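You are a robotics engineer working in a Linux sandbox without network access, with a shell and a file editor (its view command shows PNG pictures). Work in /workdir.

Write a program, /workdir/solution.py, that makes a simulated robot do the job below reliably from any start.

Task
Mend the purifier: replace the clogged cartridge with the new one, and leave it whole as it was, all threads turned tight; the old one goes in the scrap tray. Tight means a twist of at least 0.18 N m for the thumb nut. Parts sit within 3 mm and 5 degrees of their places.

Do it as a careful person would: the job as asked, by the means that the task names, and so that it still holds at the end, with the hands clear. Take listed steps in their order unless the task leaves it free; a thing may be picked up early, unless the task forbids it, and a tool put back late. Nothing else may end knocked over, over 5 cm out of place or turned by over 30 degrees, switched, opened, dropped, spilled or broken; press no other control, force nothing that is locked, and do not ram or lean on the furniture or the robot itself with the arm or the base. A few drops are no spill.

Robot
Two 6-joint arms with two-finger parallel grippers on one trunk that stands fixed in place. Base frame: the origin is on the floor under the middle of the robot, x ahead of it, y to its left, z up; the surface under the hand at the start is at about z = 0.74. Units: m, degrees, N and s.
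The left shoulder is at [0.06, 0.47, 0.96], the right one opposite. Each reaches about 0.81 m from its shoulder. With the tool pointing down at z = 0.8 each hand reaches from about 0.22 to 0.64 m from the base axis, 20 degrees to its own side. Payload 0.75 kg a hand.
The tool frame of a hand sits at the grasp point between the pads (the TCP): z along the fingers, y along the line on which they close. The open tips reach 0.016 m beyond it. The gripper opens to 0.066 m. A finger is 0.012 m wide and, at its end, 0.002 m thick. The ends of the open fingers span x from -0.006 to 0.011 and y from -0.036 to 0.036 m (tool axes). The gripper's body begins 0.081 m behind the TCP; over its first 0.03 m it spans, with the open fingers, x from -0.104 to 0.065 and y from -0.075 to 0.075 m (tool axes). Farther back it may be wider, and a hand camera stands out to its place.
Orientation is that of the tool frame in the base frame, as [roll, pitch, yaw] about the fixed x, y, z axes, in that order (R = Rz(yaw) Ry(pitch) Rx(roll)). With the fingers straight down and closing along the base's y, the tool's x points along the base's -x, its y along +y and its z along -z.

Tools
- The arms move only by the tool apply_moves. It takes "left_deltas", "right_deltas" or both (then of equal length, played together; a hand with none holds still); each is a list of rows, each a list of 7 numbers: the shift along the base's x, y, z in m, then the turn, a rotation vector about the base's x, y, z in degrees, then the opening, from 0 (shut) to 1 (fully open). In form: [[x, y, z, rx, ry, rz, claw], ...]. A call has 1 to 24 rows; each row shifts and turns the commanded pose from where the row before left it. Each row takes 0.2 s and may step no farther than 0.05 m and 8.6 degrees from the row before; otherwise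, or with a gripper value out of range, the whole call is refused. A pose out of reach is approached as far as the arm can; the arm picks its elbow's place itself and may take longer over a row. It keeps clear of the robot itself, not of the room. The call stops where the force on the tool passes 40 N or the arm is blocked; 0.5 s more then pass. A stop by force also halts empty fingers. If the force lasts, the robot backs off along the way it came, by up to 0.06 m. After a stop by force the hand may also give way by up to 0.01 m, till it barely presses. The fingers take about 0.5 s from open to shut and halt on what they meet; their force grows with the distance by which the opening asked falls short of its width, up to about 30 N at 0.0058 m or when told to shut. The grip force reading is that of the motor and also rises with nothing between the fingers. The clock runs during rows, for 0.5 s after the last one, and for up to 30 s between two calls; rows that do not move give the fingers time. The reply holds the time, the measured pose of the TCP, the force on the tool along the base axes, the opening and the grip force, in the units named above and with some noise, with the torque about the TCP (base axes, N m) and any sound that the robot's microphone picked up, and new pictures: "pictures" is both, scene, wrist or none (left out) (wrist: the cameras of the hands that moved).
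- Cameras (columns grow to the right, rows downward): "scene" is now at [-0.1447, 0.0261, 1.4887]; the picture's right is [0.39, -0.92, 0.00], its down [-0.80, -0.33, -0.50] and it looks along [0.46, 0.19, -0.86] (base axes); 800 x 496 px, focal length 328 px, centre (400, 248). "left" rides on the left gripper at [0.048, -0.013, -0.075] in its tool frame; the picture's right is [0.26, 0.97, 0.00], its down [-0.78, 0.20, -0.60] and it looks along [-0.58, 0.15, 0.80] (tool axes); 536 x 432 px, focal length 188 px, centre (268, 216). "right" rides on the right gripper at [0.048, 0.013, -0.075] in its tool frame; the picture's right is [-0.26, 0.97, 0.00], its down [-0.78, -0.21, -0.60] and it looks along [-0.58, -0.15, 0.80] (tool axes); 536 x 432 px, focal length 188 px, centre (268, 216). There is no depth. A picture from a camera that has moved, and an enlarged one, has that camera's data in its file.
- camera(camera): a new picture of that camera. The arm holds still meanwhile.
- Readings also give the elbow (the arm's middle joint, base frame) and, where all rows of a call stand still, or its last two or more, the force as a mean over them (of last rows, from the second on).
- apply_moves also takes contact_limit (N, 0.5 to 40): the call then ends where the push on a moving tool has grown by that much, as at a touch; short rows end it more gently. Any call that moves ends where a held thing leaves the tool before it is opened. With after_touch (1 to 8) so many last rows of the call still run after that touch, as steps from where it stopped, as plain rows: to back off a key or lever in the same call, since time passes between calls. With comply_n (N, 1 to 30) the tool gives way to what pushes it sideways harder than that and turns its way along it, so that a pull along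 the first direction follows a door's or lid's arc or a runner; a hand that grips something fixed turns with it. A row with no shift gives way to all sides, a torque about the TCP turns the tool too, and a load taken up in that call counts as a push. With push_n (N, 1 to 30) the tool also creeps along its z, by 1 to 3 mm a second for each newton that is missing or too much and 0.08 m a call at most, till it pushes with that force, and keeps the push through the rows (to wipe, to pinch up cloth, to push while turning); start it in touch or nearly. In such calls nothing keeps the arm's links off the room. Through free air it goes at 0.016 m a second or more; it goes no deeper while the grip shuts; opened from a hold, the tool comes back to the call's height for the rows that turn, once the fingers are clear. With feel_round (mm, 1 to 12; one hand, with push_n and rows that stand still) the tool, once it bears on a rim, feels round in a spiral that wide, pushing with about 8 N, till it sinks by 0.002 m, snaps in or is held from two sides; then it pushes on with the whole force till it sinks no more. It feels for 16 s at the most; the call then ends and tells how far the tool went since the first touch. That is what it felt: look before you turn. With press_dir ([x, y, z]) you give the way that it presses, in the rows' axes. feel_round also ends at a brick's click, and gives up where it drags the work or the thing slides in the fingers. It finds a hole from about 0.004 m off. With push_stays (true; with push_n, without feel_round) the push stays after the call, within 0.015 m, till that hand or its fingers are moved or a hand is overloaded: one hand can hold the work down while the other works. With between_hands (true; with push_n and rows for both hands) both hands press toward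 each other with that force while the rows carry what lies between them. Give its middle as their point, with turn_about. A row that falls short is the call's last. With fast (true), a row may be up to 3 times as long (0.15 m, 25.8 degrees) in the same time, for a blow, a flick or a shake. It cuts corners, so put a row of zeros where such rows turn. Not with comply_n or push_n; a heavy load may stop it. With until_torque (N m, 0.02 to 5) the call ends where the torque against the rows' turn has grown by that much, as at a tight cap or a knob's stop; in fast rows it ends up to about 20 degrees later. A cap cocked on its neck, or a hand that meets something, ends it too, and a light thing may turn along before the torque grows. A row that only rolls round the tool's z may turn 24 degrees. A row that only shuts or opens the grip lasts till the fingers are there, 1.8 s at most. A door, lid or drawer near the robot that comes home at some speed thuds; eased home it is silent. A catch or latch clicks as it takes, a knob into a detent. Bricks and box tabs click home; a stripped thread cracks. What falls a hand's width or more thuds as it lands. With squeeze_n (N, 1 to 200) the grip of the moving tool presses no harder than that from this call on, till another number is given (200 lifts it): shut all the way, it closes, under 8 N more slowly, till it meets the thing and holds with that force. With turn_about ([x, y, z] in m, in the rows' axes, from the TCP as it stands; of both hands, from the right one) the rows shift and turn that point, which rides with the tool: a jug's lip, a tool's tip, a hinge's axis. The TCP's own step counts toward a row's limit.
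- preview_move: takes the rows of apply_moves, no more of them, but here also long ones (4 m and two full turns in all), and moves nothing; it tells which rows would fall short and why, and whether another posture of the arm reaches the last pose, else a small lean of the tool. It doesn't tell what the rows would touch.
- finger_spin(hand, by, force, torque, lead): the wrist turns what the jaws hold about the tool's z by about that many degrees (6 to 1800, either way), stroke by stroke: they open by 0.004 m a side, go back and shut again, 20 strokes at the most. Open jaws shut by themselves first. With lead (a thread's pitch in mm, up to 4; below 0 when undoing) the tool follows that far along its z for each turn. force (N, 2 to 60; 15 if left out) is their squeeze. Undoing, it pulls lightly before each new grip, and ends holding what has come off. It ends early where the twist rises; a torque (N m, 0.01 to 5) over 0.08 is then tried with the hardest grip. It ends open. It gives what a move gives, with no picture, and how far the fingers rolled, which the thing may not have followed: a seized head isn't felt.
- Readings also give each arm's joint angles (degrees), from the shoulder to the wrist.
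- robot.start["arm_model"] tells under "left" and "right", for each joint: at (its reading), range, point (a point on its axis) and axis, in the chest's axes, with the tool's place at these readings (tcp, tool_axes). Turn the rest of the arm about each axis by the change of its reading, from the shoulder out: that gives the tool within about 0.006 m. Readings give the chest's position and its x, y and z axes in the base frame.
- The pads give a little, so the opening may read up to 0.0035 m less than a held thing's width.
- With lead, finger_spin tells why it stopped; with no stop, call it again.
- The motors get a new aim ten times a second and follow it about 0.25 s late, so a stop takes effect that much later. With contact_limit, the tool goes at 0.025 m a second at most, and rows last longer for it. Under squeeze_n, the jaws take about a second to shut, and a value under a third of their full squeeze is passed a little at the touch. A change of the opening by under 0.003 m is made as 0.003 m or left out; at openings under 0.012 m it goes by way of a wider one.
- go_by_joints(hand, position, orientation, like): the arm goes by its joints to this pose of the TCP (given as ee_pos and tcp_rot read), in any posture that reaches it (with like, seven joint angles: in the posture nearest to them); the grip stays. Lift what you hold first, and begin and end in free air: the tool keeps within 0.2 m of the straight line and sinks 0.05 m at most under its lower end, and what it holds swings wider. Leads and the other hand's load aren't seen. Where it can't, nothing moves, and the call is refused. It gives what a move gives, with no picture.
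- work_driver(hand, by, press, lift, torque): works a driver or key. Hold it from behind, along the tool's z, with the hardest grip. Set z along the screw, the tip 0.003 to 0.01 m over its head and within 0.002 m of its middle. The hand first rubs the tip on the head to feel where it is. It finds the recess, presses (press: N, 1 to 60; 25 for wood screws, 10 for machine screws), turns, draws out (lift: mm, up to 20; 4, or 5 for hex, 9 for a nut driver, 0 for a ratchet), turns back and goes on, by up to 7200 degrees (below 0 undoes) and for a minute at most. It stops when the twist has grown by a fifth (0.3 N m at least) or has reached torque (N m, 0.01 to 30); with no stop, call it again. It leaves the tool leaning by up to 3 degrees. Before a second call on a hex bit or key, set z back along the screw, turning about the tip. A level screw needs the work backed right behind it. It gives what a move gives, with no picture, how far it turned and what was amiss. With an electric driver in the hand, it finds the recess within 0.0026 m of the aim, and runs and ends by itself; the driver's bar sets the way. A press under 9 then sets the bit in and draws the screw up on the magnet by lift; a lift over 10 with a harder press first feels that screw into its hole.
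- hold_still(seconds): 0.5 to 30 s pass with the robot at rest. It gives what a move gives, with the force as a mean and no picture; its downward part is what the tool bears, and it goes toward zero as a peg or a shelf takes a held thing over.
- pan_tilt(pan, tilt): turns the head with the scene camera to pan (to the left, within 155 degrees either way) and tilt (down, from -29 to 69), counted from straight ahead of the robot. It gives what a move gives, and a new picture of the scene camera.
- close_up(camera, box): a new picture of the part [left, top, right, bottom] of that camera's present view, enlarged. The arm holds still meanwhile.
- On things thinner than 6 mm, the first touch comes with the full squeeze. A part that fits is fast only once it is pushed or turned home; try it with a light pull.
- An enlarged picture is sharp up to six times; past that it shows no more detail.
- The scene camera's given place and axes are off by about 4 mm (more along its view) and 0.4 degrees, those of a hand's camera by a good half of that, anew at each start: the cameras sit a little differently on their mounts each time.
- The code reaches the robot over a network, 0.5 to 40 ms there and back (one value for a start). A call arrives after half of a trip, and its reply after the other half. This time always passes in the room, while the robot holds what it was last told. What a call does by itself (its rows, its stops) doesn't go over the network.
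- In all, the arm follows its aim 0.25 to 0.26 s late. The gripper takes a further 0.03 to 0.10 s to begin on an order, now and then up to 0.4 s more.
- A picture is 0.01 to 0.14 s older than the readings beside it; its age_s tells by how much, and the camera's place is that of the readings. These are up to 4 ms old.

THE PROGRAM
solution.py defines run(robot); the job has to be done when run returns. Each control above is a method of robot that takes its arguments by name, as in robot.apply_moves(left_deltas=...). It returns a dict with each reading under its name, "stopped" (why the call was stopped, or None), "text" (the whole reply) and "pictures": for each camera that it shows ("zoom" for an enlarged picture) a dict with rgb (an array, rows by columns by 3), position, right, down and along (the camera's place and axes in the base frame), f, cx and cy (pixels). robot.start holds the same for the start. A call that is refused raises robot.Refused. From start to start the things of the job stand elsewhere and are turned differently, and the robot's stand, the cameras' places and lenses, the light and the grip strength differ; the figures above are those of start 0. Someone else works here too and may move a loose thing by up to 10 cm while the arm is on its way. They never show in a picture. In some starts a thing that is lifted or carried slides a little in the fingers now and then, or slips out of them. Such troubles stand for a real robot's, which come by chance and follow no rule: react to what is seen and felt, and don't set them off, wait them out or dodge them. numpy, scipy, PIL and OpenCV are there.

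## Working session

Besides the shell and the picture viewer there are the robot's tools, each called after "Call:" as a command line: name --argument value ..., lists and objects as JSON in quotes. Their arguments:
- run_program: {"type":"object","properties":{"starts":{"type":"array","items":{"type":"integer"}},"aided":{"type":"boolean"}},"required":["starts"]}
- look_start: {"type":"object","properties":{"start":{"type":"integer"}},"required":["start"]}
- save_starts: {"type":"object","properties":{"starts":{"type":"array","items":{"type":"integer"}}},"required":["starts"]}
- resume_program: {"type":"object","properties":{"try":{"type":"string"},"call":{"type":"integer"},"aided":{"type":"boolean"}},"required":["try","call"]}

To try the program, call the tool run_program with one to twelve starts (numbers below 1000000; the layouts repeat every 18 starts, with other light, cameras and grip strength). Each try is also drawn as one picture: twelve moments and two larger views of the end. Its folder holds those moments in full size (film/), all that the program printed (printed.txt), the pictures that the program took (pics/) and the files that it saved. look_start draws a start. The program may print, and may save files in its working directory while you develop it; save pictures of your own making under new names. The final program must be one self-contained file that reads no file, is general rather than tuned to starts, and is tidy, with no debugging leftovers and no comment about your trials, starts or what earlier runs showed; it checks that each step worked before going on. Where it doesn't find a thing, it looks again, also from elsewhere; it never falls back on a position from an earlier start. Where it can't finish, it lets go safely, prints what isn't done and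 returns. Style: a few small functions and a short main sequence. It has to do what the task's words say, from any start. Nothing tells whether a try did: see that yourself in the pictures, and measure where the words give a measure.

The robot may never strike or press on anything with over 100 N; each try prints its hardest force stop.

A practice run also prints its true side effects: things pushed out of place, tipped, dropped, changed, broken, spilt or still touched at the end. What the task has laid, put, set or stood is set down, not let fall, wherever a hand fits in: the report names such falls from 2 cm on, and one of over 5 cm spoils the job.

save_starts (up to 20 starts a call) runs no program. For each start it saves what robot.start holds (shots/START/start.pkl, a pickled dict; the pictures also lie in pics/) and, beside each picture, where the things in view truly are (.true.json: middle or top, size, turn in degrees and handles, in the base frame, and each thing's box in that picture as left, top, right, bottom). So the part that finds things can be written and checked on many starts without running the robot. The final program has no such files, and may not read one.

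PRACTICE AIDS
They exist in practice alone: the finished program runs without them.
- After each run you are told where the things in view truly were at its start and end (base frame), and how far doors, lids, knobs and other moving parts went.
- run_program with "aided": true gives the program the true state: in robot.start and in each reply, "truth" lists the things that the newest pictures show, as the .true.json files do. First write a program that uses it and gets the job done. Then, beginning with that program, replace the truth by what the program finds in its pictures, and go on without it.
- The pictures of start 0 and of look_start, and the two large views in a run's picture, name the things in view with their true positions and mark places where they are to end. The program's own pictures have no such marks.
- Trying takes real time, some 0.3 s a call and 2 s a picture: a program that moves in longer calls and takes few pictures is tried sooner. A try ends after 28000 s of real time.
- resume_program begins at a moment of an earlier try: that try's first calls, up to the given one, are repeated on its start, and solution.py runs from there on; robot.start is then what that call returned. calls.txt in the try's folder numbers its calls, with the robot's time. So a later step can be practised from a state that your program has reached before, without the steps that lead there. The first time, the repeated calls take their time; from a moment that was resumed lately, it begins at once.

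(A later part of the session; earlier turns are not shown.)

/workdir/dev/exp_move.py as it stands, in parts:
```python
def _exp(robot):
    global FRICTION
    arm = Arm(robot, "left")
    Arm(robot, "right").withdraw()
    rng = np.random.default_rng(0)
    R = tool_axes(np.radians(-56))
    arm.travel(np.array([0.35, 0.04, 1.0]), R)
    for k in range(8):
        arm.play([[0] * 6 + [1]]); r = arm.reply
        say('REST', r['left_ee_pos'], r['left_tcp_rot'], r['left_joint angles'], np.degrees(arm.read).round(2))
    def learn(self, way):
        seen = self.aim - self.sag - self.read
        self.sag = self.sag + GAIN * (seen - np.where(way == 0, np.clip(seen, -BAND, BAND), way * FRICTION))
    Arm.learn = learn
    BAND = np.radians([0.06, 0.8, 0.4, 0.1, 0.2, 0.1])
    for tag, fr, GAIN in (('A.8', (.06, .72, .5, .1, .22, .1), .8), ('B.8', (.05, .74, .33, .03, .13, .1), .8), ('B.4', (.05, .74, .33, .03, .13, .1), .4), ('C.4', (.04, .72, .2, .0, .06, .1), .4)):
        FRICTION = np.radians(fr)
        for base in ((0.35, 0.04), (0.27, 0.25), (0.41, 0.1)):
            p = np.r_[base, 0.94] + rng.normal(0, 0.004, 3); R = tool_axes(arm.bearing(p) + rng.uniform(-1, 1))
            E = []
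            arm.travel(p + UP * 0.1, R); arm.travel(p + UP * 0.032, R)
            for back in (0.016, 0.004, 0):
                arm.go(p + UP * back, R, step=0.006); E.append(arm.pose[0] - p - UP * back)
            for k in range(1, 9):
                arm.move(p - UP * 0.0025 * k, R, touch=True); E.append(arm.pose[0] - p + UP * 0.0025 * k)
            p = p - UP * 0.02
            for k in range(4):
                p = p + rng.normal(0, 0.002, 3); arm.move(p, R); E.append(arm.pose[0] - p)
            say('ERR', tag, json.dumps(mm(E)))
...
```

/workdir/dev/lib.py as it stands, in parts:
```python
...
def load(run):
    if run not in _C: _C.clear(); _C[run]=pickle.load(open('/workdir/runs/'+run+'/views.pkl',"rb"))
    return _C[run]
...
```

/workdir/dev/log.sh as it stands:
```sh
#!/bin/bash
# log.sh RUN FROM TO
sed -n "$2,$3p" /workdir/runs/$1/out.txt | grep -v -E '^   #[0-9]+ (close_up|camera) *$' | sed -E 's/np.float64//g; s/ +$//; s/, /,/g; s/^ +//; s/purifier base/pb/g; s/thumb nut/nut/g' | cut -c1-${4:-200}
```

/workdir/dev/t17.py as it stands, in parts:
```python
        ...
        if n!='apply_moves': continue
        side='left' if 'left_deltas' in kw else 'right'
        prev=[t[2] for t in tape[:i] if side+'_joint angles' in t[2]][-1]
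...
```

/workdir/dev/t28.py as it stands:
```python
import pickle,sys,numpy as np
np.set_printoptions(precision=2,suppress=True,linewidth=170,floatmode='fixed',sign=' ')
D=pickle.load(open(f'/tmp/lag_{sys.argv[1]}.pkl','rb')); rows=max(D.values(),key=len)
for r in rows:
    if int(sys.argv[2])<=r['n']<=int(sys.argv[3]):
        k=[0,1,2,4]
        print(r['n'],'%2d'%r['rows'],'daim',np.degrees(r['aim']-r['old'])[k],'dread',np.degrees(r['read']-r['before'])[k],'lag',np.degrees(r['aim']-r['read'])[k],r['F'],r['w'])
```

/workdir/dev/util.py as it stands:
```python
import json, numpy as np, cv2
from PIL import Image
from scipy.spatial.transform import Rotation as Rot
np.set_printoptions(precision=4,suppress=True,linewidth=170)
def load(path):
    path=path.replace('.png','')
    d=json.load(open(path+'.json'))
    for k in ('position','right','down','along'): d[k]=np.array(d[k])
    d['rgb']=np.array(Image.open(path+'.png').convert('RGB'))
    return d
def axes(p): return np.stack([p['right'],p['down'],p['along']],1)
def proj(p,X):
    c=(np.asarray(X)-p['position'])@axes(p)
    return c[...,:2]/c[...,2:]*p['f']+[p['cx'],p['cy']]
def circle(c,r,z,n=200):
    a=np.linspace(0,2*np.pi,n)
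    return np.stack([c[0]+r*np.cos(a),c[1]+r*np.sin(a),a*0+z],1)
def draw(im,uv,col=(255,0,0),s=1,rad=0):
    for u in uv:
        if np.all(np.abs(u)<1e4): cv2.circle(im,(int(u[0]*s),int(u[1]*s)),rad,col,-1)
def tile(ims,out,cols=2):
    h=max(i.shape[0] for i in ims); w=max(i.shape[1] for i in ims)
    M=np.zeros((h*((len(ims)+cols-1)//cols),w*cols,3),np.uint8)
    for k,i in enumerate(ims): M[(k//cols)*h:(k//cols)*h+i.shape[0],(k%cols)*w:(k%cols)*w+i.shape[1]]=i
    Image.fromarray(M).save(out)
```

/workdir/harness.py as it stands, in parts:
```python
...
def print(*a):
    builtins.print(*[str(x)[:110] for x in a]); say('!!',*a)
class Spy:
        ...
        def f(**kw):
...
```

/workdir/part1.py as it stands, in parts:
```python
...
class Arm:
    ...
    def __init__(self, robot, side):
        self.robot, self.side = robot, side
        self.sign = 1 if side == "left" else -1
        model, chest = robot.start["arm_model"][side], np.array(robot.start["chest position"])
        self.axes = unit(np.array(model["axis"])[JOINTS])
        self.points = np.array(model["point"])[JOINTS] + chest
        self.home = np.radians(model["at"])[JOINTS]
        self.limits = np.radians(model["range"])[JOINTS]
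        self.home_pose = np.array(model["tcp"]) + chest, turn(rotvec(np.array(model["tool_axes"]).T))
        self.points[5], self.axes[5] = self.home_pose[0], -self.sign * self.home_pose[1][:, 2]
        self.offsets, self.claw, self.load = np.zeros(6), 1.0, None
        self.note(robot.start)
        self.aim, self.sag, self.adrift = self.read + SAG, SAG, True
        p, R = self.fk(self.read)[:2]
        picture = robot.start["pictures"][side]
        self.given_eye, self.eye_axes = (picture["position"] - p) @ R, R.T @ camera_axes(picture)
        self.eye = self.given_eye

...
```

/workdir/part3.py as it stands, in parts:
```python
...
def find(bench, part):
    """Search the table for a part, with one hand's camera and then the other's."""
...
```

```bash
cd /workdir; grep REST runs/016_start119/out.txt; cat runs/016_*/out.txt | grep '^ERR' | python -c "
import sys,json,numpy as np
D={}
for l in sys.stdin:
    _,t,j=l.split(' ',2); D.setdefault(t,[]).append(json.loads(j))
for t,E in D.items():
    E=np.array(E); lat=np.linalg.norm(E[...,:2],axis=-1); f=lambda x:'%.1f'%np.sqrt((x**2).mean())
    print(t,'stage lat',[f(lat[:,k]) for k in range(3)],'z',[f(E[:,k,2]) for k in range(3)],'lower lat',f(lat[:,3:11]),'max %.1f'%lat[:,3:11].max(),'z',f(E[:,3:11,2]),'small lat',f(lat[:,11:]),'z',f(E[:,11:,2]))
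"
```

```text
REST [0.3504, 0.0403, 0.997] [179.7, -0.3, 124.1] [56.1, 35.0, 0.0, 50.2, -0.3, 95.2, 0.0] [56.05 35.02 50.16 -0.26 95.15  0.08]
REST [0.3504, 0.0403, 0.997] [179.7, -0.3, 124.1] [56.1, 35.0, 0.0, 50.2, -0.3, 95.2, 0.0] [56.05 35.02 50.16 -0.26 95.15  0.08]
REST [0.3504, 0.0403, 0.997] [179.7, -0.3, 124.1] [56.1, 35.0, 0.0, 50.2, -0.3, 95.2, 0.0] [56.05 35.02 50.16 -0.26 95.15  0.08]
REST [0.3504, 0.0403, 0.997] [179.7, -0.3, 124.1] [56.1, 35.0, 0.0, 50.2, -0.3, 95.2, 0.0] [56.05 35.02 50.16 -0.26 95.15  0.08]
REST [0.3504, 0.0403, 0.997] [179.7, -0.3, 124.1] [56.1, 35.0, 0.0, 50.2, -0.3, 95.1, 0.0] [56.05 35.02 50.16 -0.26 95.15  0.08]
REST [0.3504, 0.0403, 0.997] [179.7, -0.3, 124.1] [56.1, 35.0, 0.0, 50.2, -0.3, 95.1, 0.0] [56.05 35.02 50.16 -0.26 95.15  0.08]
REST [0.3504, 0.0403, 0.997] [179.7, -0.3, 124.1] [56.1, 35.0, 0.0, 50.2, -0.3, 95.1, 0.0] [56.05 35.02 50.16 -0.26 95.15  0.08]
REST [0.3504, 0.0403, 0.997] [179.7, -0.3, 124.1] [56.1, 35.0, 0.0, 50.2, -0.3, 95.1, 0.0] [56.05 35.02 50.16 -0.26 95.15  0.08]
A.8 stage lat ['0.9', '1.4', '1.0'] z ['1.7', '1.0', '1.3'] lower lat 1.0 max 2.2 z 1.4 small lat 1.2 z 2.1
B.8 stage lat ['1.3', '1.1', '0.9'] z ['1.2', '1.2', '1.3'] lower lat 0.9 max 2.3 z 1.7 small lat 1.4 z 1.5
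B.4 stage lat ['0.8', '0.8', '0.8'] z ['1.7', '1.3', '1.0'] lower lat 0.9 max 2.6 z 1.5 small lat 1.2 z 1.4
C.4 stage lat ['1.0', '1.0', '0.7'] z ['1.7', '1.3', '1.2'] lower lat 0.7 max 1.7 z 1.6 small lat 1.5 z 1.7
```

```bash
cd /workdir/dev && cat > t30.py <<'EOF'
import pickle,sys,numpy as np,glob
for run in sys.argv[1:]:
    D=pickle.load(open(f'/tmp/lag_{run}.pkl','rb')); rows=max(D.values(),key=len); print(run)
    n=np.array([r['n'] for r in rows]); lag=np.degrees([r['aim']-r['read'] for r in rows])
    for j in (0,2,3,4,5): print(' j%d'%j,*['%5.2f'%np.median(lag[(n>=a)&(n<a+40),j]) for a in range(20,n.max()-20,40) if ((n>=a)&(n<a+40)).any()])
EOF
python t30.py 014_start124 014_start128 014_start130 014_start122; grep -h -o -E 'w=[0-9.]+ .*' ../runs/014_*/out.txt | sed -E 's/w=[0-9.]+ //; s/[0-9.]+/N/g' | cut -c1-150| sort | uniq -c | sort -rn | head -20
```

```text
014_start124
 j0 -0.01  0.07  0.06  0.09  0.10  0.16 -0.01 -0.07  0.05 -0.02 -0.04 -0.07  0.07 -0.01  0.17  0.32  0.31
 j2 -0.25 -0.39 -0.37 -0.31 -0.36 -0.18  0.29  0.35  0.28  0.25  0.27  0.43  0.61  0.45  0.26  0.42  0.51
 j3  0.02  0.11  0.01  0.09  0.04  0.08  0.05  0.12 -0.16  0.05  0.08  0.15  0.05  0.19 -0.12 -0.12 -0.06
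 j4 -0.30 -0.23 -0.10 -0.16 -0.08 -0.19 -0.29 -0.34 -0.33 -0.43 -0.51 -0.57 -0.75 -0.59 -0.69 -0.86 -0.70
 j5 -0.12  0.06  0.17  0.19  0.22  0.14 -0.06 -0.01  0.28  0.11 -0.04 -0.17  0.08 -0.14  0.36  0.28  0.51
014_start128
 j0 -0.03 -0.18 -0.05 -0.16 -0.30 -0.07  0.02  0.00 -0.04  0.02  0.05 -0.01 -0.06 -0.07  0.07
 j2 -0.50 -0.01 -0.05 -0.22 -0.39 -0.40 -0.36 -0.45 -0.51 -1.00 -1.24 -1.07 -1.19 -1.18 -1.01
 j3  0.05  0.16  0.07  0.06 -0.02 -0.01 -0.17 -0.07 -0.15 -0.31 -0.26 -0.21 -0.10  0.22  0.24
 j4 -0.06 -0.09 -0.16 -0.10  0.03  0.20  0.12  0.09  0.06  0.33  0.56  0.43  0.37  0.47  0.31
 j5 -0.07 -0.23  0.01 -0.23 -0.33 -0.14  0.07 -0.08 -0.07  0.02  0.04 -0.17 -0.17 -0.35 -0.29
014_start130
 j0  0.02 -0.02  0.00 -0.02 -0.06  0.00 -0.06 -0.10 -0.02  0.01  0.05  0.05  0.18  0.13  0.03  0.30  0.24  0.06
 j2 -0.60 -0.30 -0.67 -0.76 -0.46 -0.88  0.40  1.25  2.19  1.43  1.51  1.40  1.14  1.10  1.19  4.89  2.46 -0.59
 j3  0.06  0.14  0.09  0.08  0.05 -0.05  1.00  0.45  0.40  0.26  0.25  0.20  0.39  0.34  0.33 -0.07  0.10  0.05
 j4  0.01  0.03  0.11  0.19  0.14  0.31 -2.73 -2.27 -3.22 -2.33 -2.56 -2.39 -2.82 -2.93 -2.85 -4.87 -3.45 -0.08
 j5 -0.14  0.00 -0.18 -0.11 -0.12  0.06 -0.91 -0.38 -0.46 -0.24 -0.27 -0.16 -0.32 -0.17 -0.01  0.16 -0.20 -0.32
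014_start122
 j0 -0.11  0.07  0.06 -0.03 -0.07 -0.06  0.02 -0.04 -0.03  0.12  0.14  0.03  0.10  0.03 -0.05
 j2 -0.64 -0.62 -0.64 -0.35 -0.20 -0.01 -0.26 -0.20 -0.51 -0.39 -0.24 -0.23 -0.56 -0.34 -0.23
 j3  0.00  0.13  0.15 -0.03 -0.07  0.11  0.04  0.05  0.07  0.09 -0.03  0.05  0.05  0.03  0.10
 j4 -0.08  0.02  0.08 -0.06 -0.16 -0.16 -0.26 -0.28 -0.20 -0.04 -0.19 -0.33 -0.12 -0.01  0.12
 j5  0.08  0.05  0.07  0.02 -0.04 -0.13 -0.05  0.05 -0.03  0.01  0.07 -0.06 -0.04 -0.06  0.22
   6158     
    189 {'until_torque': N}    
      8     cpu=N
      6 {'position': [N, N, N], 'like': [N, -N, N, N, N, N, N], 'orientation': [-N, N, -N]}    
      5 {'position': [N, N, N], 'like': [N, -N, N, N, N, N, N], 'orientation': [-N, N, N]}    
      5 {'position': [N, -N, N], 'like': [N, -N, N, N, N, N, N], 'orientation': [N, N, -N]}    
      5 {'position': [N, -N, N], 'like': [N, -N, N, N, -N, N, N], 'orientation': [N, N, N]}    
      4 {'until_torque': N} stopped in row N (left hand): the torque grew by the amount asked; the commanded pose is now the measured one   
      2 {'position': [N, N, N], 'like': [N, -N, N, N, -N, N, N], 'orientation': [-N, N, -N]}    
      1 {'position': [N, N, N], 'like': [N, N, N, N, N, N, N], 'orientation': [-N, N, N]}    
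      1 {'position': [N, N, N], 'like': [N, N, N, N, N, N, -N], 'orientation': [-N, N, N]}    
      1 {'position': [N, N, N], 'like': [N, -N, N, N, N, N, N], 'orientation': [-N, -N, -N]}    
      1 {'position': [N, N, N], 'like': [N, -N, N, N, -N, N, N], 'orientation': [N, -N, N]}    
      1 {'position': [N, -N, N], 'like': [N, -N, N, N, N, N, N], 'orientation': [N, N, N]}    
      1 {'position': [N, -N, N], 'like': [N, -N, N, N, -N, N, N], 'orientation': [N, N, -N]}    
      1  stopped in row N (left hand): the held thing left the tool; the commanded pose is now the measured one   
```

```bash
cd /workdir/dev && python t28.py 014_start130 262 300 | cut -c1-150; grep -E '^   #(27[0-9]|28[0-9]) t' ../runs/014_start130/out.txt | cut -c1-200
```

```text
262  4 daim [-0.00  0.43 -0.02 -0.39] dread [-0.00  0.01  0.05 -0.06] lag [-0.07  1.62 -0.11 -1.58] [0.3, 0.6, 1.0] 0.0382
263  4 daim [-0.00  0.43 -0.02 -0.39] dread [-0.06  0.05 -0.03  0.07] lag [-0.01  2.01 -0.10 -2.03] [-0.8, 0.4, 1.9] 0.0382
264  4 daim [ 0.01  0.43 -0.03 -0.39] dread [ 0.02  0.04 -0.04  0.06] lag [-0.02  2.40 -0.09 -2.48] [-0.3, -0.5, 1.3] 0.0382
265  4 daim [-0.00  0.44 -0.03 -0.38] dread [-0.00  0.02  0.00 -0.02] lag [-0.02  2.82 -0.12 -2.85] [0.5, 0.9, 1.5] 0.0382
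266  1 daim [-0.00  0.00 -0.00  0.00] dread [-0.00 -0.00  0.06 -0.07] lag [-0.02  2.82 -0.18 -2.78] [-1.1, 1.2, 1.1] 0.0562
267  8 daim [ -0.92 -12.62   0.80  10.56] dread [ -0.71 -11.04  -0.00  10.43] lag [-0.24  1.24  0.63 -2.65] [1.8, -2.5, -2.2] 0.0562
269  1 daim [-0.00  0.00  0.00 -0.00] dread [ 0.00 -0.04 -0.01  0.56] lag [-0.24  1.28  0.64 -3.21] [0.2, -0.4, -3.4] 0.0502
270  6 daim [  0.17 -11.58  -8.04  18.71] dread [ -0.04 -10.52  -8.38  18.33] lag [-0.03  0.22  0.98 -2.83] [0.3, -0.2, -2.5] 0.0502
271 10 daim [-15.24  34.09 -53.78  19.50] dread [-15.08  33.93 -53.91  18.75] lag [-0.19  0.39  1.11 -2.07] [-1.2, 1.9, -0.2] 0.0502
273  5 daim [ 0.52  4.89  3.64 -8.25] dread [ 0.39  4.63  2.99 -7.39] lag [-0.06  0.64  1.77 -2.93] [0.4, -2.2, 2.0] 0.0502
275  4 daim [ 0.04  1.64 -1.19 -1.92] dread [ 0.06  1.65 -0.20 -2.26] lag [-0.07  0.64  0.78 -2.59] [-4.3, 4.3, 1.4] 0.0502
276  3 daim [ 0.15  1.32 -0.16 -0.96] dread [ 0.22  1.03  0.12 -1.36] lag [-0.14  0.93  0.49 -2.18] [-2.6, 2.4, 1.3] 0.0502
277  2 daim [-0.16  0.69 -0.31  0.42] dread [ 0.02  0.60 -0.10 -0.00] lag [-0.32  1.02  0.28 -1.76] [-2.8, 2.1, 1.2] 0.0502
278  1 daim [ 0.00  0.00 -0.00  0.00] dread [-0.03  0.03 -0.03  0.03] lag [-0.29  0.99  0.31 -1.79] [-2.1, 2.2, 1.9] 0.0322
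279  9 daim [ 0.15 -4.88 -5.79  9.16] dread [-0.11 -2.06 -7.13  9.85] lag [-0.03 -1.83  1.65 -2.47] [2.1, -1.1, -2.9] 0.0322
280  4 daim [-0.17  0.79 -3.94  3.91] dread [-0.01  0.01 -4.06  4.06] lag [-0.19 -1.05  1.78 -2.63] [-2.1, 2.0, -1.7] 0.0322
281 11 daim [ 15.35 -39.14  63.18 -22.50] dread [ 15.22 -40.37  63.08 -21.93] lag [-0.06  0.17  1.88 -3.20] [2.4, -2.9, -0.1] 0.0322
282  7 daim [  0.10  14.40   6.74 -19.26] dread [ -0.08  12.28   7.40 -18.94] lag [ 0.11  2.29  1.23 -3.53] [1.2, -0.7, 1.6] 0.0322
284  6 daim [ 0.24  5.32 -0.97 -5.47] dread [ 0.30  5.00  0.35 -6.14] lag [ 0.05  2.61 -0.10 -2.86] [-0.4, 0.1, 0.3] 0.0322
285  2 daim [ 0.27 -0.00  0.00 -0.21] dread [ 0.39  0.10  0.02 -0.10] lag [-0.06  2.51 -0.11 -2.98] [-1.2, 3.0, 1.1] 0.0322
286  2 daim [-0.16 -0.00  0.00 -0.15] dread [-0.01  0.04 -0.10  0.06] lag [-0.20  2.48 -0.02 -3.19] [-1.4, 2.8, -0.6] 0.0322
287  2 daim [-0.38  0.64 -0.45  0.84] dread [-0.38  0.55 -0.18  0.10] lag [-0.20  2.57 -0.28 -2.44] [-1.1, 2.5, 0.6] 0.0322
288  2 daim [ 0.01  0.40  0.04 -0.87] dread [-0.07  0.38 -0.13 -0.15] lag [-0.12  2.59 -0.11 -3.16] [-1.5, 0.6, 2.4] 0.0322
289  2 daim [ 0.11  0.40  0.14 -0.42] dread [-0.01  0.34  0.06 -0.81] lag [ 0.00  2.66 -0.04 -2.78] [-0.3, 1.4, 2.0] 0.0322
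290  2 daim [-0.00  0.40  0.08 -0.42] dread [ 0.00  0.51 -0.04 -0.50] lag [ 0.00  2.55  0.08 -2.70] [-0.9, 0.8, 2.6] 0.0322
291  2 daim [-0.00  0.40  0.88 -0.02] dread [-0.18  0.12  0.46 -0.18] lag [ 0.18  2.83  0.51 -2.55] [1.3, -1.7, 7.5] 0.0322
292  2 daim [-0.27 -0.46 -0.02 -0.20] dread [ 0.03  0.01 -0.03  0.07] lag [-0.12  2.36  0.52 -2.82] [1.4, -3.2, 4.2] 0.0322
293  1 daim [-0.00  0.00  0.00 -0.00] dread [ 0.03  0.00  0.22 -0.05] lag [-0.15  2.36  0.30 -2.77] [0.8, -1.4, -0.2] 0.0502
294  8 daim [-1.04 -9.19  1.32  7.14] dread [-1.21 -8.00  0.72  7.41] lag [ 0.02  1.17  0.91 -3.03] [1.3, -2.9, -3.6] 0.0502
296  1 daim [-0.00  0.00  0.00 -0.00] dread [-0.02  0.00 -0.04  0.19] lag [ 0.04  1.17  0.95 -3.22] [0.1, -1.5, -2.4] 0.0562
297  6 daim [  0.06 -11.85  -8.15  18.88] dread [ -0.09 -10.96  -8.45  18.79] lag [ 0.19  0.27  1.25 -3.12] [0.2, -1.1, -2.5] 0.0562
298 10 daim [-14.63  35.13 -51.43  15.81] dread [-14.20  35.02 -51.27  14.83] lag [-0.24  0.38  1.10 -2.15] [-5.2, 4.6, -1.2] 0.0562
300  5 daim [ 0.33  5.56  1.95 -7.33] dread [ 0.17  5.15  1.87 -7.13] lag [-0.08  0.79  1.18 -2.35] [-0.3, 0.5, 1.7] 0.0562
   #270 t=369.5 l p=[253.1, 147.6, 188.2] F=[0.3, -0.2, -2.5] Mz=-0.02 j4=114.5 j7=-41.5 w=0.0502     
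   #271 t=372.0 l p=[481.4, 98.0, 197.0] F=[-1.2, 1.9, -0.2] Mz=0.0 j4=60.4 j7=-20.3 w=0.0502     
   #273 t=373.6 l p=[485.6, 90.7, 138.7] F=[0.4, -2.2, 2.0] Mz=-0.01 j4=63.5 j7=-20.2 w=0.0502     
   #275 t=375.1 l p=[489.8, 86.1, 125.0] F=[-4.3, 4.3, 1.4] Mz=-0.01 j4=63.4 j7=-19.8 w=0.0502     
   #276 t=376.2 l p=[490.7, 83.7, 114.8] F=[-2.6, 2.4, 1.3] Mz=0.0 j4=63.3 j7=-20.0 w=0.0502     
   #277 t=377.1 l p=[489.6, 83.4, 109.4] F=[-2.8, 2.1, 1.2] Mz=-0.01 j4=63.2 j7=-20.0 w=0.0502     
   #278 t=378.6 l p=[489.6, 83.5, 109.3] F=[-2.1, 2.2, 1.9] Mz=0.03 j4=63.2 j7=-20.0 w=0.0322     
   #279 t=380.9 l p=[492.0, 83.5, 164.5] F=[2.1, -1.1, -2.9] Mz=-0.03 j4=56.1 j7=-19.5 w=0.0322     
   #280 t=382.2 l p=[493.7, 82.0, 185.6] F=[-2.1, 2.0, -1.7] Mz=0.02 j4=51.9 j7=-19.5 w=0.0322     
   #281 t=385.0 l p=[249.2, 149.3, 187.6] F=[2.4, -2.9, -0.1] Mz=-0.04 j4=115.2 j7=-40.3 w=0.0322     
   #282 t=386.9 l p=[249.8, 150.8, 83.6] F=[1.2, -0.7, 1.6] Mz=-0.06 j4=122.6 j7=-44.9 w=0.0322     
   #284 t=388.7 l p=[251.8, 145.7, 53.3] F=[-0.4, 0.1, 0.3] Mz=0.0 j4=123.0 j7=-46.6 w=0.0322     
   #285 t=389.6 l p=[249.9, 144.8, 52.6] F=[-1.2, 3.0, 1.1] Mz=0.01 j4=123.0 j7=-46.1 w=0.0322     
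   #286 t=390.6 l p=[250.2, 144.5, 52.7] F=[-1.4, 2.8, -0.6] Mz=0.04 j4=122.9 j7=-46.1 w=0.0322     
   #287 t=391.5 l p=[250.2, 144.4, 50.1] F=[-1.1, 2.5, 0.6] Mz=0.03 j4=122.6 j7=-47.9 w=0.0322     
   #288 t=392.4 l p=[250.9, 144.4, 48.2] F=[-1.5, 0.6, 2.4] Mz=-0.02 j4=122.6 j7=-48.3 w=0.0322     
   #289 t=393.4 l p=[251.9, 143.5, 46.3] F=[-0.3, 1.4, 2.0] Mz=-0.02 j4=122.5 j7=-48.6 w=0.0322     
```

```bash
cd /workdir/dev && python t28.py 014_start130 250 262 | cut -c1-150; ./log.sh 014_start130 $(grep -n '^   #257 ' ../runs/014_start130/out.txt | cut -d: -f1) $(grep -n '^   #268 ' ../runs/014_start130/out.txt | cut -d: -f1) 140; python - <<'EOF'
from lib import *
V,start,tape,F=load('014_start130')
for n in (258,260,261,263): print(tape[n][2]['text'][:420].replace('\n',' | '), tape[n][2]['left_joint angles'])
print(start['arm_model']['left']['range'])
EOF
```

```text
250  4 daim [-0.07 -0.48 -1.46  2.34] dread [-0.01 -0.53 -1.54  2.36] lag [ 0.12 -1.63 -2.06  0.86] [0.3, -0.3, -2.4] 0.0382
251 11 daim [ 15.23 -38.44  60.86 -20.77] dread [ 15.26 -38.70  59.15 -19.88] lag [ 0.09 -1.37 -0.35 -0.04] [3.3, -3.9, -0.4] 0.0382
252  7 daim [ -0.03  16.84   8.59 -23.26] dread [ -0.16  15.81   8.45 -23.31] lag [ 0.23 -0.34 -0.22  0.02] [-0.4, -0.7, 1.4] 0.0382
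254  5 daim [-0.12  4.44  0.50 -4.73] dread [ 0.13  4.49  0.64 -4.99] lag [-0.03 -0.39 -0.35  0.28] [1.0, -1.1, 1.4] 0.0382
255  2 daim [-0.09  0.49 -1.05 -0.37] dread [-0.05  0.48 -0.42 -0.14] lag [-0.07 -0.38 -0.99  0.05] [-1.9, 1.1, 2.3] 0.0382
256  2 daim [-0.00  0.42  1.01 -0.41] dread [ 0.04  0.21  0.54 -0.86] lag [-0.11 -0.17 -0.52  0.50] [0.0, -0.6, 0.6] 0.0382
257  2 daim [-0.00  0.42 -1.00 -0.41] dread [-0.01  0.53 -0.53  0.02] lag [-0.10 -0.28 -0.99  0.08] [-1.7, 1.6, 2.6] 0.0382
258  2 daim [-0.00  0.42  1.00 -0.40] dread [-0.02  0.16 -0.11 -0.08] lag [-0.08 -0.02  0.12 -0.24] [-0.2, -0.5, 1.5] 0.0382
259  2 daim [-0.00  0.42 -0.01 -0.40] dread [ 0.01  0.06  0.04 -0.12] lag [-0.09  0.34  0.07 -0.52] [-0.4, -0.5, 2.9] 0.0382
260  2 daim [-0.00  0.43 -0.01 -0.40] dread [-0.01 -0.02  0.07 -0.05] lag [-0.08  0.78 -0.01 -0.87] [-0.1, 0.0, 2.0] 0.0382
261  4 daim [-0.00  0.43 -0.01 -0.39] dread [-0.01  0.01  0.02 -0.02] lag [-0.07  1.20 -0.04 -1.24] [0.6, 0.3, 1.0] 0.0382
262  4 daim [-0.00  0.43 -0.02 -0.39] dread [-0.00  0.01  0.05 -0.06] lag [-0.07  1.62 -0.11 -1.58] [0.3, 0.6, 1.0] 0.0382
#257 t=354.4 l p=[250.8,144.3,26.9] F=[-1.7,1.6,2.6] Mz=0.03 j4=122.8 j7=-50.1 w=0.0382
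#258 t=355.2 l p=[250.8,143.3,26.4] F=[-0.2,-0.5,1.5] Mz=-0.02 j4=122.7 j7=-50.8 w=0.0382
#259 t=356.1 l p=[250.7,143.4,25.9] F=[-0.4,-0.5,2.9] Mz=-0.02 j4=122.8 j7=-50.8 w=0.0382
#260 t=357.0 l p=[250.6,143.7,25.8] F=[-0.1,0.0,2.0] Mz=-0.06 j4=122.8 j7=-50.8 w=0.0382
#261 t=358.4 l p=[250.6,143.8,25.7] F=[0.6,0.3,1.0] Mz=-0.05 j4=122.8 j7=-50.8 w=0.0382
#262 t=359.7 l p=[250.5,144.0,25.5] F=[0.3,0.6,1.0] Mz=-0.05 j4=122.8 j7=-50.8 w=0.0382
#263 t=361.0 l p=[250.5,144.1,25.3] F=[-0.8,0.4,1.9] Mz=-0.04 j4=122.8 j7=-50.9 w=0.0382
#264 t=362.4 l p=[250.5,144.2,25.1] F=[-0.3,-0.5,1.3] Mz=-0.06 j4=122.8 j7=-50.9 w=0.0382
#265 t=363.7 l p=[250.5,144.2,25.0] F=[0.5,0.9,1.5] Mz=-0.04 j4=122.8 j7=-50.9 w=0.0382
< lower (2.3,[250.0,150.0,0.0],[8.0,0.2,21.5])
#266 t=364.6 l p=[251.0,145.1,24.7] F=[-1.1,1.2,1.1] Mz=0.01 j4=122.8 j7=-50.4 w=0.0562
#267 t=366.7 l p=[251.8,151.8,90.2] F=[1.8,-2.5,-2.2] Mz=0.0 j4=122.8 j7=-45.8 w=0.0562
clock: 355.2 | left_ee_pos: [0.2468, 0.1466, 0.7657] | left_tcp_rot: [-179.2, 11.7, 88.4] | left_wrist_force: [-0.2, -0.5, 1.5] | left_moment: [0.03, 0.04, -0.02] | left_width: 0.0382 | left_grasp_force: 32.9 | left_joint angles: [56.0, 23.6, 0.0, 122.7, 17.3, 25.6, -50.8] | left_elbow: [0.158, 0.3249, 1.2111] | left hand out of reach, approached as far as the arm can: row 1 (row 1: the arm would meet the robot's body; short by 0.005  [56.0, 23.6, 0.0, 122.7, 17.3, 25.6, -50.8]
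clock: 357.0 | left_ee_pos: [0.2466, 0.147, 0.7651] | left_tcp_rot: [-179.2, 11.7, 88.5] | left_wrist_force: [-0.1, 0.0, 2.0] | left_moment: [0.05, 0.1, -0.06] | left_width: 0.0382 | left_grasp_force: 33.2 | left_joint angles: [56.0, 23.7, 0.0, 122.8, 17.4, 25.5, -50.8] | left_elbow: [0.158, 0.3249, 1.2111] | right_ee_pos: [0.2761, -0.3289, 1.0636] | right_tcp_rot: [175.7, 0.4, -179.5] | right_wrist_force: [-0.4, 0.1, 0.6] | right_moment: [ [56.0, 23.7, 0.0, 122.8, 17.4, 25.5, -50.8]
clock: 358.4 | left_ee_pos: [0.2466, 0.1471, 0.765] | left_tcp_rot: [-179.2, 11.7, 88.5] | left_wrist_force: [0.6, 0.3, 1.0] | left_mean force: [0.16, -0.27, 1.47] | left_moment: [0.06, 0.08, -0.05] | left_width: 0.0382 | left_grasp_force: 33.0 | left_joint angles: [56.0, 23.7, 0.0, 122.8, 17.4, 25.5, -50.8] | left_elbow: [0.158, 0.3249, 1.2111] | right_ee_pos: [0.2761, -0.3289, 1.0636] | right_tcp_rot: [175.7, 0.4, -179.5] | right_wrist_fo [56.0, 23.7, 0.0, 122.8, 17.4, 25.5, -50.8]
clock: 361.0 | left_ee_pos: [0.2465, 0.1474, 0.7646] | left_tcp_rot: [-179.1, 11.7, 88.5] | left_wrist_force: [-0.8, 0.4, 1.9] | left_mean force: [-0.15, 0.48, 1.56] | left_moment: [0.07, 0.1, -0.04] | left_width: 0.0382 | left_grasp_force: 32.8 | left_joint angles: [56.0, 23.8, 0.0, 122.8, 17.4, 25.5, -50.9] | left_elbow: [0.158, 0.3249, 1.2111] | right_ee_pos: [0.2761, -0.3289, 1.0636] | right_tcp_rot: [175.7, 0.4, -179.5] | right_wrist_f [56.0, 23.8, 0.0, 122.8, 17.4, 25.5, -50.9]
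[[-175.0, 175.0], [-104.0, 70.0], [0.0, 0.0], [2.0, 178.0], [-175.0, 175.0], [-105.0, 126.0], [-175.0, 175.0]]
```

```bash
cd /workdir/dev && cat > t31.py <<'EOF'
from lib import *
import re
for run in sys.argv[1:]:
    V,start,tape,F=load(run); k=0
    for n,(name,kw,r) in enumerate(tape):
        t=r.get('text','')
        if 'out of reach' in t or 'short' in t:
            side='left' if 'left_deltas' in kw else 'right'; k+=1
            if k<4: print(run[9:],n,side,r[side+'_ee_pos'],r[side+'_tcp_rot'],r[side+'_joint angles'],t[t.find('out of reach')+43:][:150].replace('\n','|'))
    if k: print('   total',k)
EOF
python t31.py $(ls ../runs | grep -E '^01[24]'); python - <<'EOF'
from lib import *
V,start,tape,F=load('014_start130'); r=tape[258][2]; print([k for k in r if not k.startswith(('left','right'))]); print(r['text'][-500:])
EOF
```

```text
130 258 left [0.2468, 0.1466, 0.7657] [-179.2, 11.7, 88.4] [56.0, 23.6, 0.0, 122.7, 17.3, 25.6, -50.8] can: row 1 (row 1: the arm would meet the robot's body; short by 0.005 m and 0.0 degrees)|right_ee_pos: [0.2761, -0.3289, 1.0636]|right_tcp_rot: [175.
130 517 left [0.2463, 0.1507, 0.7637] [-179.5, 11.1, 88.2] [56.0, 23.6, 0.0, 123.2, 16.2, 25.3, -50.0] can: row 1 (row 1: the arm would meet the robot's body; short by 0.003 m and 0.0 degrees)|right_ee_pos: [0.277, -0.3258, 1.0703]|right_tcp_rot: [175.7
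   total 2
['stopped', 'text', 'clock', 'chest position', 'chest axes', 'truth', 'pictures']
's body; short by 0.005 m and 0.0 degrees)
right_ee_pos: [0.2761, -0.3289, 1.0636]
right_tcp_rot: [175.7, 0.4, -179.5]
right_wrist_force: [-0.7, 0.5, -0.1]
right_moment: [-0.02, 0.04, 0.0]
right_width: 0.066
right_grasp_force: 0.1
right_joint angles: [30.4, -20.8, 0.0, 110.6, 3.6, 87.7, 29.7]
right_elbow: [0.0159, -0.4963, 1.262]
left joints allow a turn about the tool's z of: [20.0, -170.0]
chest position: [0.0001, -0.0002, 0.9599]
chest axes: [[1.0, 0.0, 0.0], [0.0, 1.0, 0.0], [0.0, 0.0, 1.0]]
```

```bash
cd /workdir && N=$(grep -n '^< see_held' runs/014_start121/out.txt | head -1 | cut -d: -f1); dev/log.sh 014_start121 $((N-36)) $((N+16)) 150; for r in 120 122 123 124 125 127 128 135; do N=$(grep -n '^> back_off' runs/014_start$r/out.txt | tail -2 | head -1 | cut -d: -f1); sed -n "$((N-9)),$((N-2))p" runs/014_start$r/out.txt | grep -o -E 'Mz=\S+|j7=\S+|stopped' | tr '\n' ' ' | sed 's/Mz=//g; s/ j7=/@/g'; echo; done
```

```text
#115 t=154.3 l p=[314.4,-4.8,161.7] F=[-1.9,2.7,-0.3] Mz=0.02 j4=58.1 j7=-157.5 w=0.0435
#116 t=155.3 l p=[314.1,-3.5,161.7] F=[-2.2,4.2,0.4] Mz=0.02 j4=58.1 j7=-157.1 w=0.0435
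#117 t=156.2 l p=[314.3,-2.6,161.6] F=[-1.7,2.0,0.5] Mz=0.01 j4=58.1 j7=-157.1 w=0.026
< grip_nut ([-0.3,1.4,0.7],4.5,[('pb',[0.308,-0.006,0.811],-52.0,0),('nut',[0.304,0.0,0.885],65.0,0)])
#118 t=159.5 l p=[312.9,-3.2,162.3] F=[-0.6,1.0,2.4] Mz=0.02 j4=58.0 j7=158.2 w=0.0262
> comes_away left
#119 t=160.4 l p=[312.0,-2.8,162.4] F=[-2.9,3.2,-13.6] Mz=0.01 j4=57.8 j7=158.3 w=0.0262
#120 t=161.3 l p=[311.8,-3.2,162.1] F=[1.4,-4.0,-2.3] Mz=0.04 j4=57.9 j7=158.3 w=0.0262
< comes_away False
#121 t=162.7 l p=[311.6,-2.7,162.5] F=[-2.9,4.5,-1.4] Mz=-0.05 j4=57.8 j7=158.3 w=0.0432
> grip_nut
#122 t=166.2 l p=[313.0,-2.4,161.0] F=[1.5,-3.1,-0.3] Mz=0.02 j4=58.3 j7=-157.9 w=0.0432
fit@123 q=0.65 moved=[-1.5,0.1,0.1] at=[313.1,-3.8,2.0] axis=[3.3,-2.0,1000.0]
fit@124 q=0.60 moved=[-1.2,1.4,-0.1] at=[312.3,-2.6,139.5] axis=[-0.1,0.6,1000.0]
#125 t=167.3 l p=[313.0,-2.5,161.2] F=[0.1,-0.1,-1.9] Mz=0.02 j4=58.3 j7=-157.9 w=0.0432
#126 t=168.2 l p=[313.0,-2.6,161.5] F=[-0.5,1.3,-0.9] Mz=0.01 j4=58.3 j7=-158.0 w=0.0432
#127 t=169.1 l p=[313.9,-5.0,161.5] F=[2.6,-4.9,0.3] Mz=0.0 j4=58.3 j7=-158.3 w=0.0432
#128 t=170.0 l p=[315.1,-4.2,161.3] F=[2.7,-4.8,0.6] Mz=0.04 j4=58.4 j7=-158.2 w=0.0255
< grip_nut ([1.6,-0.1,-0.7],5.5,[('pb',[0.307,-0.006,0.811],-53.0,0),('nut',[0.302,0.001,0.886],19.0,0)])
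#129 t=173.3 l p=[306.7,-12.7,164.1] F=[2.1,-5.8,-1.8] Mz=0.01 j4=58.2 j7=157.2 w=0.0245
> comes_away left
#130 t=174.2 l p=[307.0,-13.4,168.5] F=[-0.9,2.2,-2.3] Mz=0.01 j4=57.3 j7=157.4 w=0.0245
#131 t=175.1 l p=[306.9,-12.5,165.4] F=[3.8,-8.8,1.9] Mz=0.03 j4=58.2 j7=157.1 w=0.0245
#132 t=176.1 l p=[307.2,-13.1,169.4] F=[-0.1,1.5,-1.9] Mz=0.02 j4=57.3 j7=157.1 w=0.0245
#133 t=177.0 l p=[306.6,-12.8,169.2] F=[2.5,-3.8,-1.4] Mz=0.0 j4=57.4 j7=157.2 w=0.0245
#134 t=177.9 l p=[306.0,-13.4,171.1] F=[0.7,-1.9,-1.7] Mz=0.0 j4=57.0 j7=157.2 w=0.0245
< comes_away True
> set_down  left
#135 t=179.2 l p=[306.0,-14.1,183.6] F=[-0.4,-1.2,-2.8] Mz=-0.03 j4=54.9 j7=157.2 w=0.0245
#136 t=184.4 l p=[326.9,320.0,191.5] F=[3.5,-2.3,-0.1] Mz=0.03 j4=121.5 j7=0.9 w=0.0225
#137 t=186.3 l p=[328.1,319.0,59.8] F=[0.2,-0.8,1.7] Mz=0.03 j4=130.0 j7=1.3 w=0.0225
> see_held left
fit@138 q=0.65 moved=[8.6,-4.7,-0.9] at=[338.2,314.5,37.1] axis=[3.6,0.4,1000.0]
< see_held ([-10.7,0.3,22.8],[0.3,3.0,-1000.0])
#139 t=188.3 l p=[321.1,325.3,33.7] F=[0.4,-1.1,1.4] Mz=-0.02 j4=132.7 j7=0.5 w=0.0225
#140 t=189.2 l p=[319.1,326.1,33.2] F=[-1.1,0.6,0.8] Mz=0.0 j4=132.7 j7=0.5 w=0.0225
#141 t=190.1 l p=[320.4,325.8,32.6] F=[-1.7,0.7,1.1] Mz=0.01 j4=132.7 j7=1.3 w=0.0225
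#142 t=191.0 l p=[321.1,324.5,32.4] F=[0.6,-0.7,0.5] Mz=-0.05 j4=132.7 j7=1.0 w=0.0225
> lower left
#143 t=191.9 l p=[321.1,324.5,30.2] F=[-0.4,0.9,-0.5] Mz=-0.02 j4=132.8 j7=1.8 w=0.0225
#144 t=192.8 l p=[319.4,325.3,27.4] F=[-0.9,0.6,0.4] Mz=-0.01 j4=132.8 j7=1.8 w=0.0225
#145 t=193.7 l p=[322.2,323.1,26.0] F=[-2.1,1.3,0.8] Mz=-0.04 j4=132.4 j7=1.3 w=0.0225
#146 t=194.7 l p=[321.0,323.9,23.1] F=[0.6,-1.0,4.7] Mz=-0.01 j4=132.6 j7=1.3 w=0.0225
#147 t=195.6 l p=[321.1,323.9,23.2] F=[-1.2,0.6,11.4] Mz=0.03 j4=132.6 j7=1.3 w=0.0225
< lower (0.3,[330.0,320.0,0.0],[-10.7,0.3,22.8])
#148 t=196.5 l p=[321.1,323.9,23.1] F=[-0.9,0.3,7.5] Mz=-0.02 j4=132.6 j7=1.3 w=0.0225
#149 t=198.2 l p=[321.4,323.5,23.1] F=[0.8,-0.3,0.8] Mz=-0.02 j4=132.6 j7=1.3 w=0.0435
#150 t=200.4 l p=[323.2,321.6,71.0] F=[0.1,-0.8,-2.8] Mz=-0.04 j4=131.4 j7=1.9 w=0.0435
fit@151 q=0.54 moved=[0.6,0.2,-0.6] at=[331.3,319.2,-0.3] axis=[0.3,-0.1,1000.0]
-0.01@158.1 0.02@158.1 0.05@87.3 -0.01@15.4 0.04@-55.8 0.17@-126.6 0.38@-155.0 
0.25@-110.7 0.26@-112.0 0.28@-113.3 0.27@-114.8 0.29@-116.5 0.28@-117.7 0.25@-119.4 0.31@-121.0 
0.21@-157.7 0.22@-159.1 0.23@-160.4 0.28@-162.0 0.26@-163.5 0.24@-164.7 0.3@-166.1 0.32@-167.8 
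0.05@159.7 0.01@159.6 0.0@88.5 0.0@16.9 0.06@-55.2 0.21@-126.5 0.35@-155.2 
0.27@125.5 0.23@124.2 0.26@122.6 0.26@121.3 0.29@119.7 0.3@118.4 0.26@116.8 0.35@115.3 
-0.01@160.6 -0.02@160.6 0.07@89.7 0.04@18.5 -0.01@-53.0 0.2@-123.1 0.36@-155.1 
-0.01@-158.1 0.0@-158.2 0.05@-86.9 0.04@-15.4 0.06@55.8 0.24@126.7 0.4@155.6 
0.0@-160.4 -0.05@-160.3 0.05@-89.5 0.02@-18.5 -0.02@53.0 0.12@124.0 0.31@155.3 
```

```bash
cd /workdir/dev && cat > t32.py <<'EOF'
from lib import *
import re,collections
C=collections.Counter()
for run in sys.argv[1:]:
    V,start,tape,F=load(run)
    for n,(name,kw,r) in enumerate(tape[1:],1):
        for l in r.get('text','').split('\n'):
            if not re.match(r'(left|right)_|clock|chest|head|(left|right) joints allow',l): C[re.sub(r'-?[\d.]+','N',l)[:170]]+=1
for k,v in C.most_common(30): print(v,k)
EOF
python t32.py $(ls ../runs | grep -E '^01[24]')
```

```text
3089 N times; it has an f, cx and cy of its own
363 taken
6 stopped in row N (left hand): the torque grew by the amount asked; the commanded pose is now the measured one
2 stopped in row N (right hand): the torque grew by the amount asked; the commanded pose is now the measured one
2 stopped in row N (left hand): the held thing left the tool; the commanded pose is now the measured one
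2 left hand out of reach, approached as far as the arm can: row N (row N: the arm would meet the robot's body; short by N m and N degrees)
```

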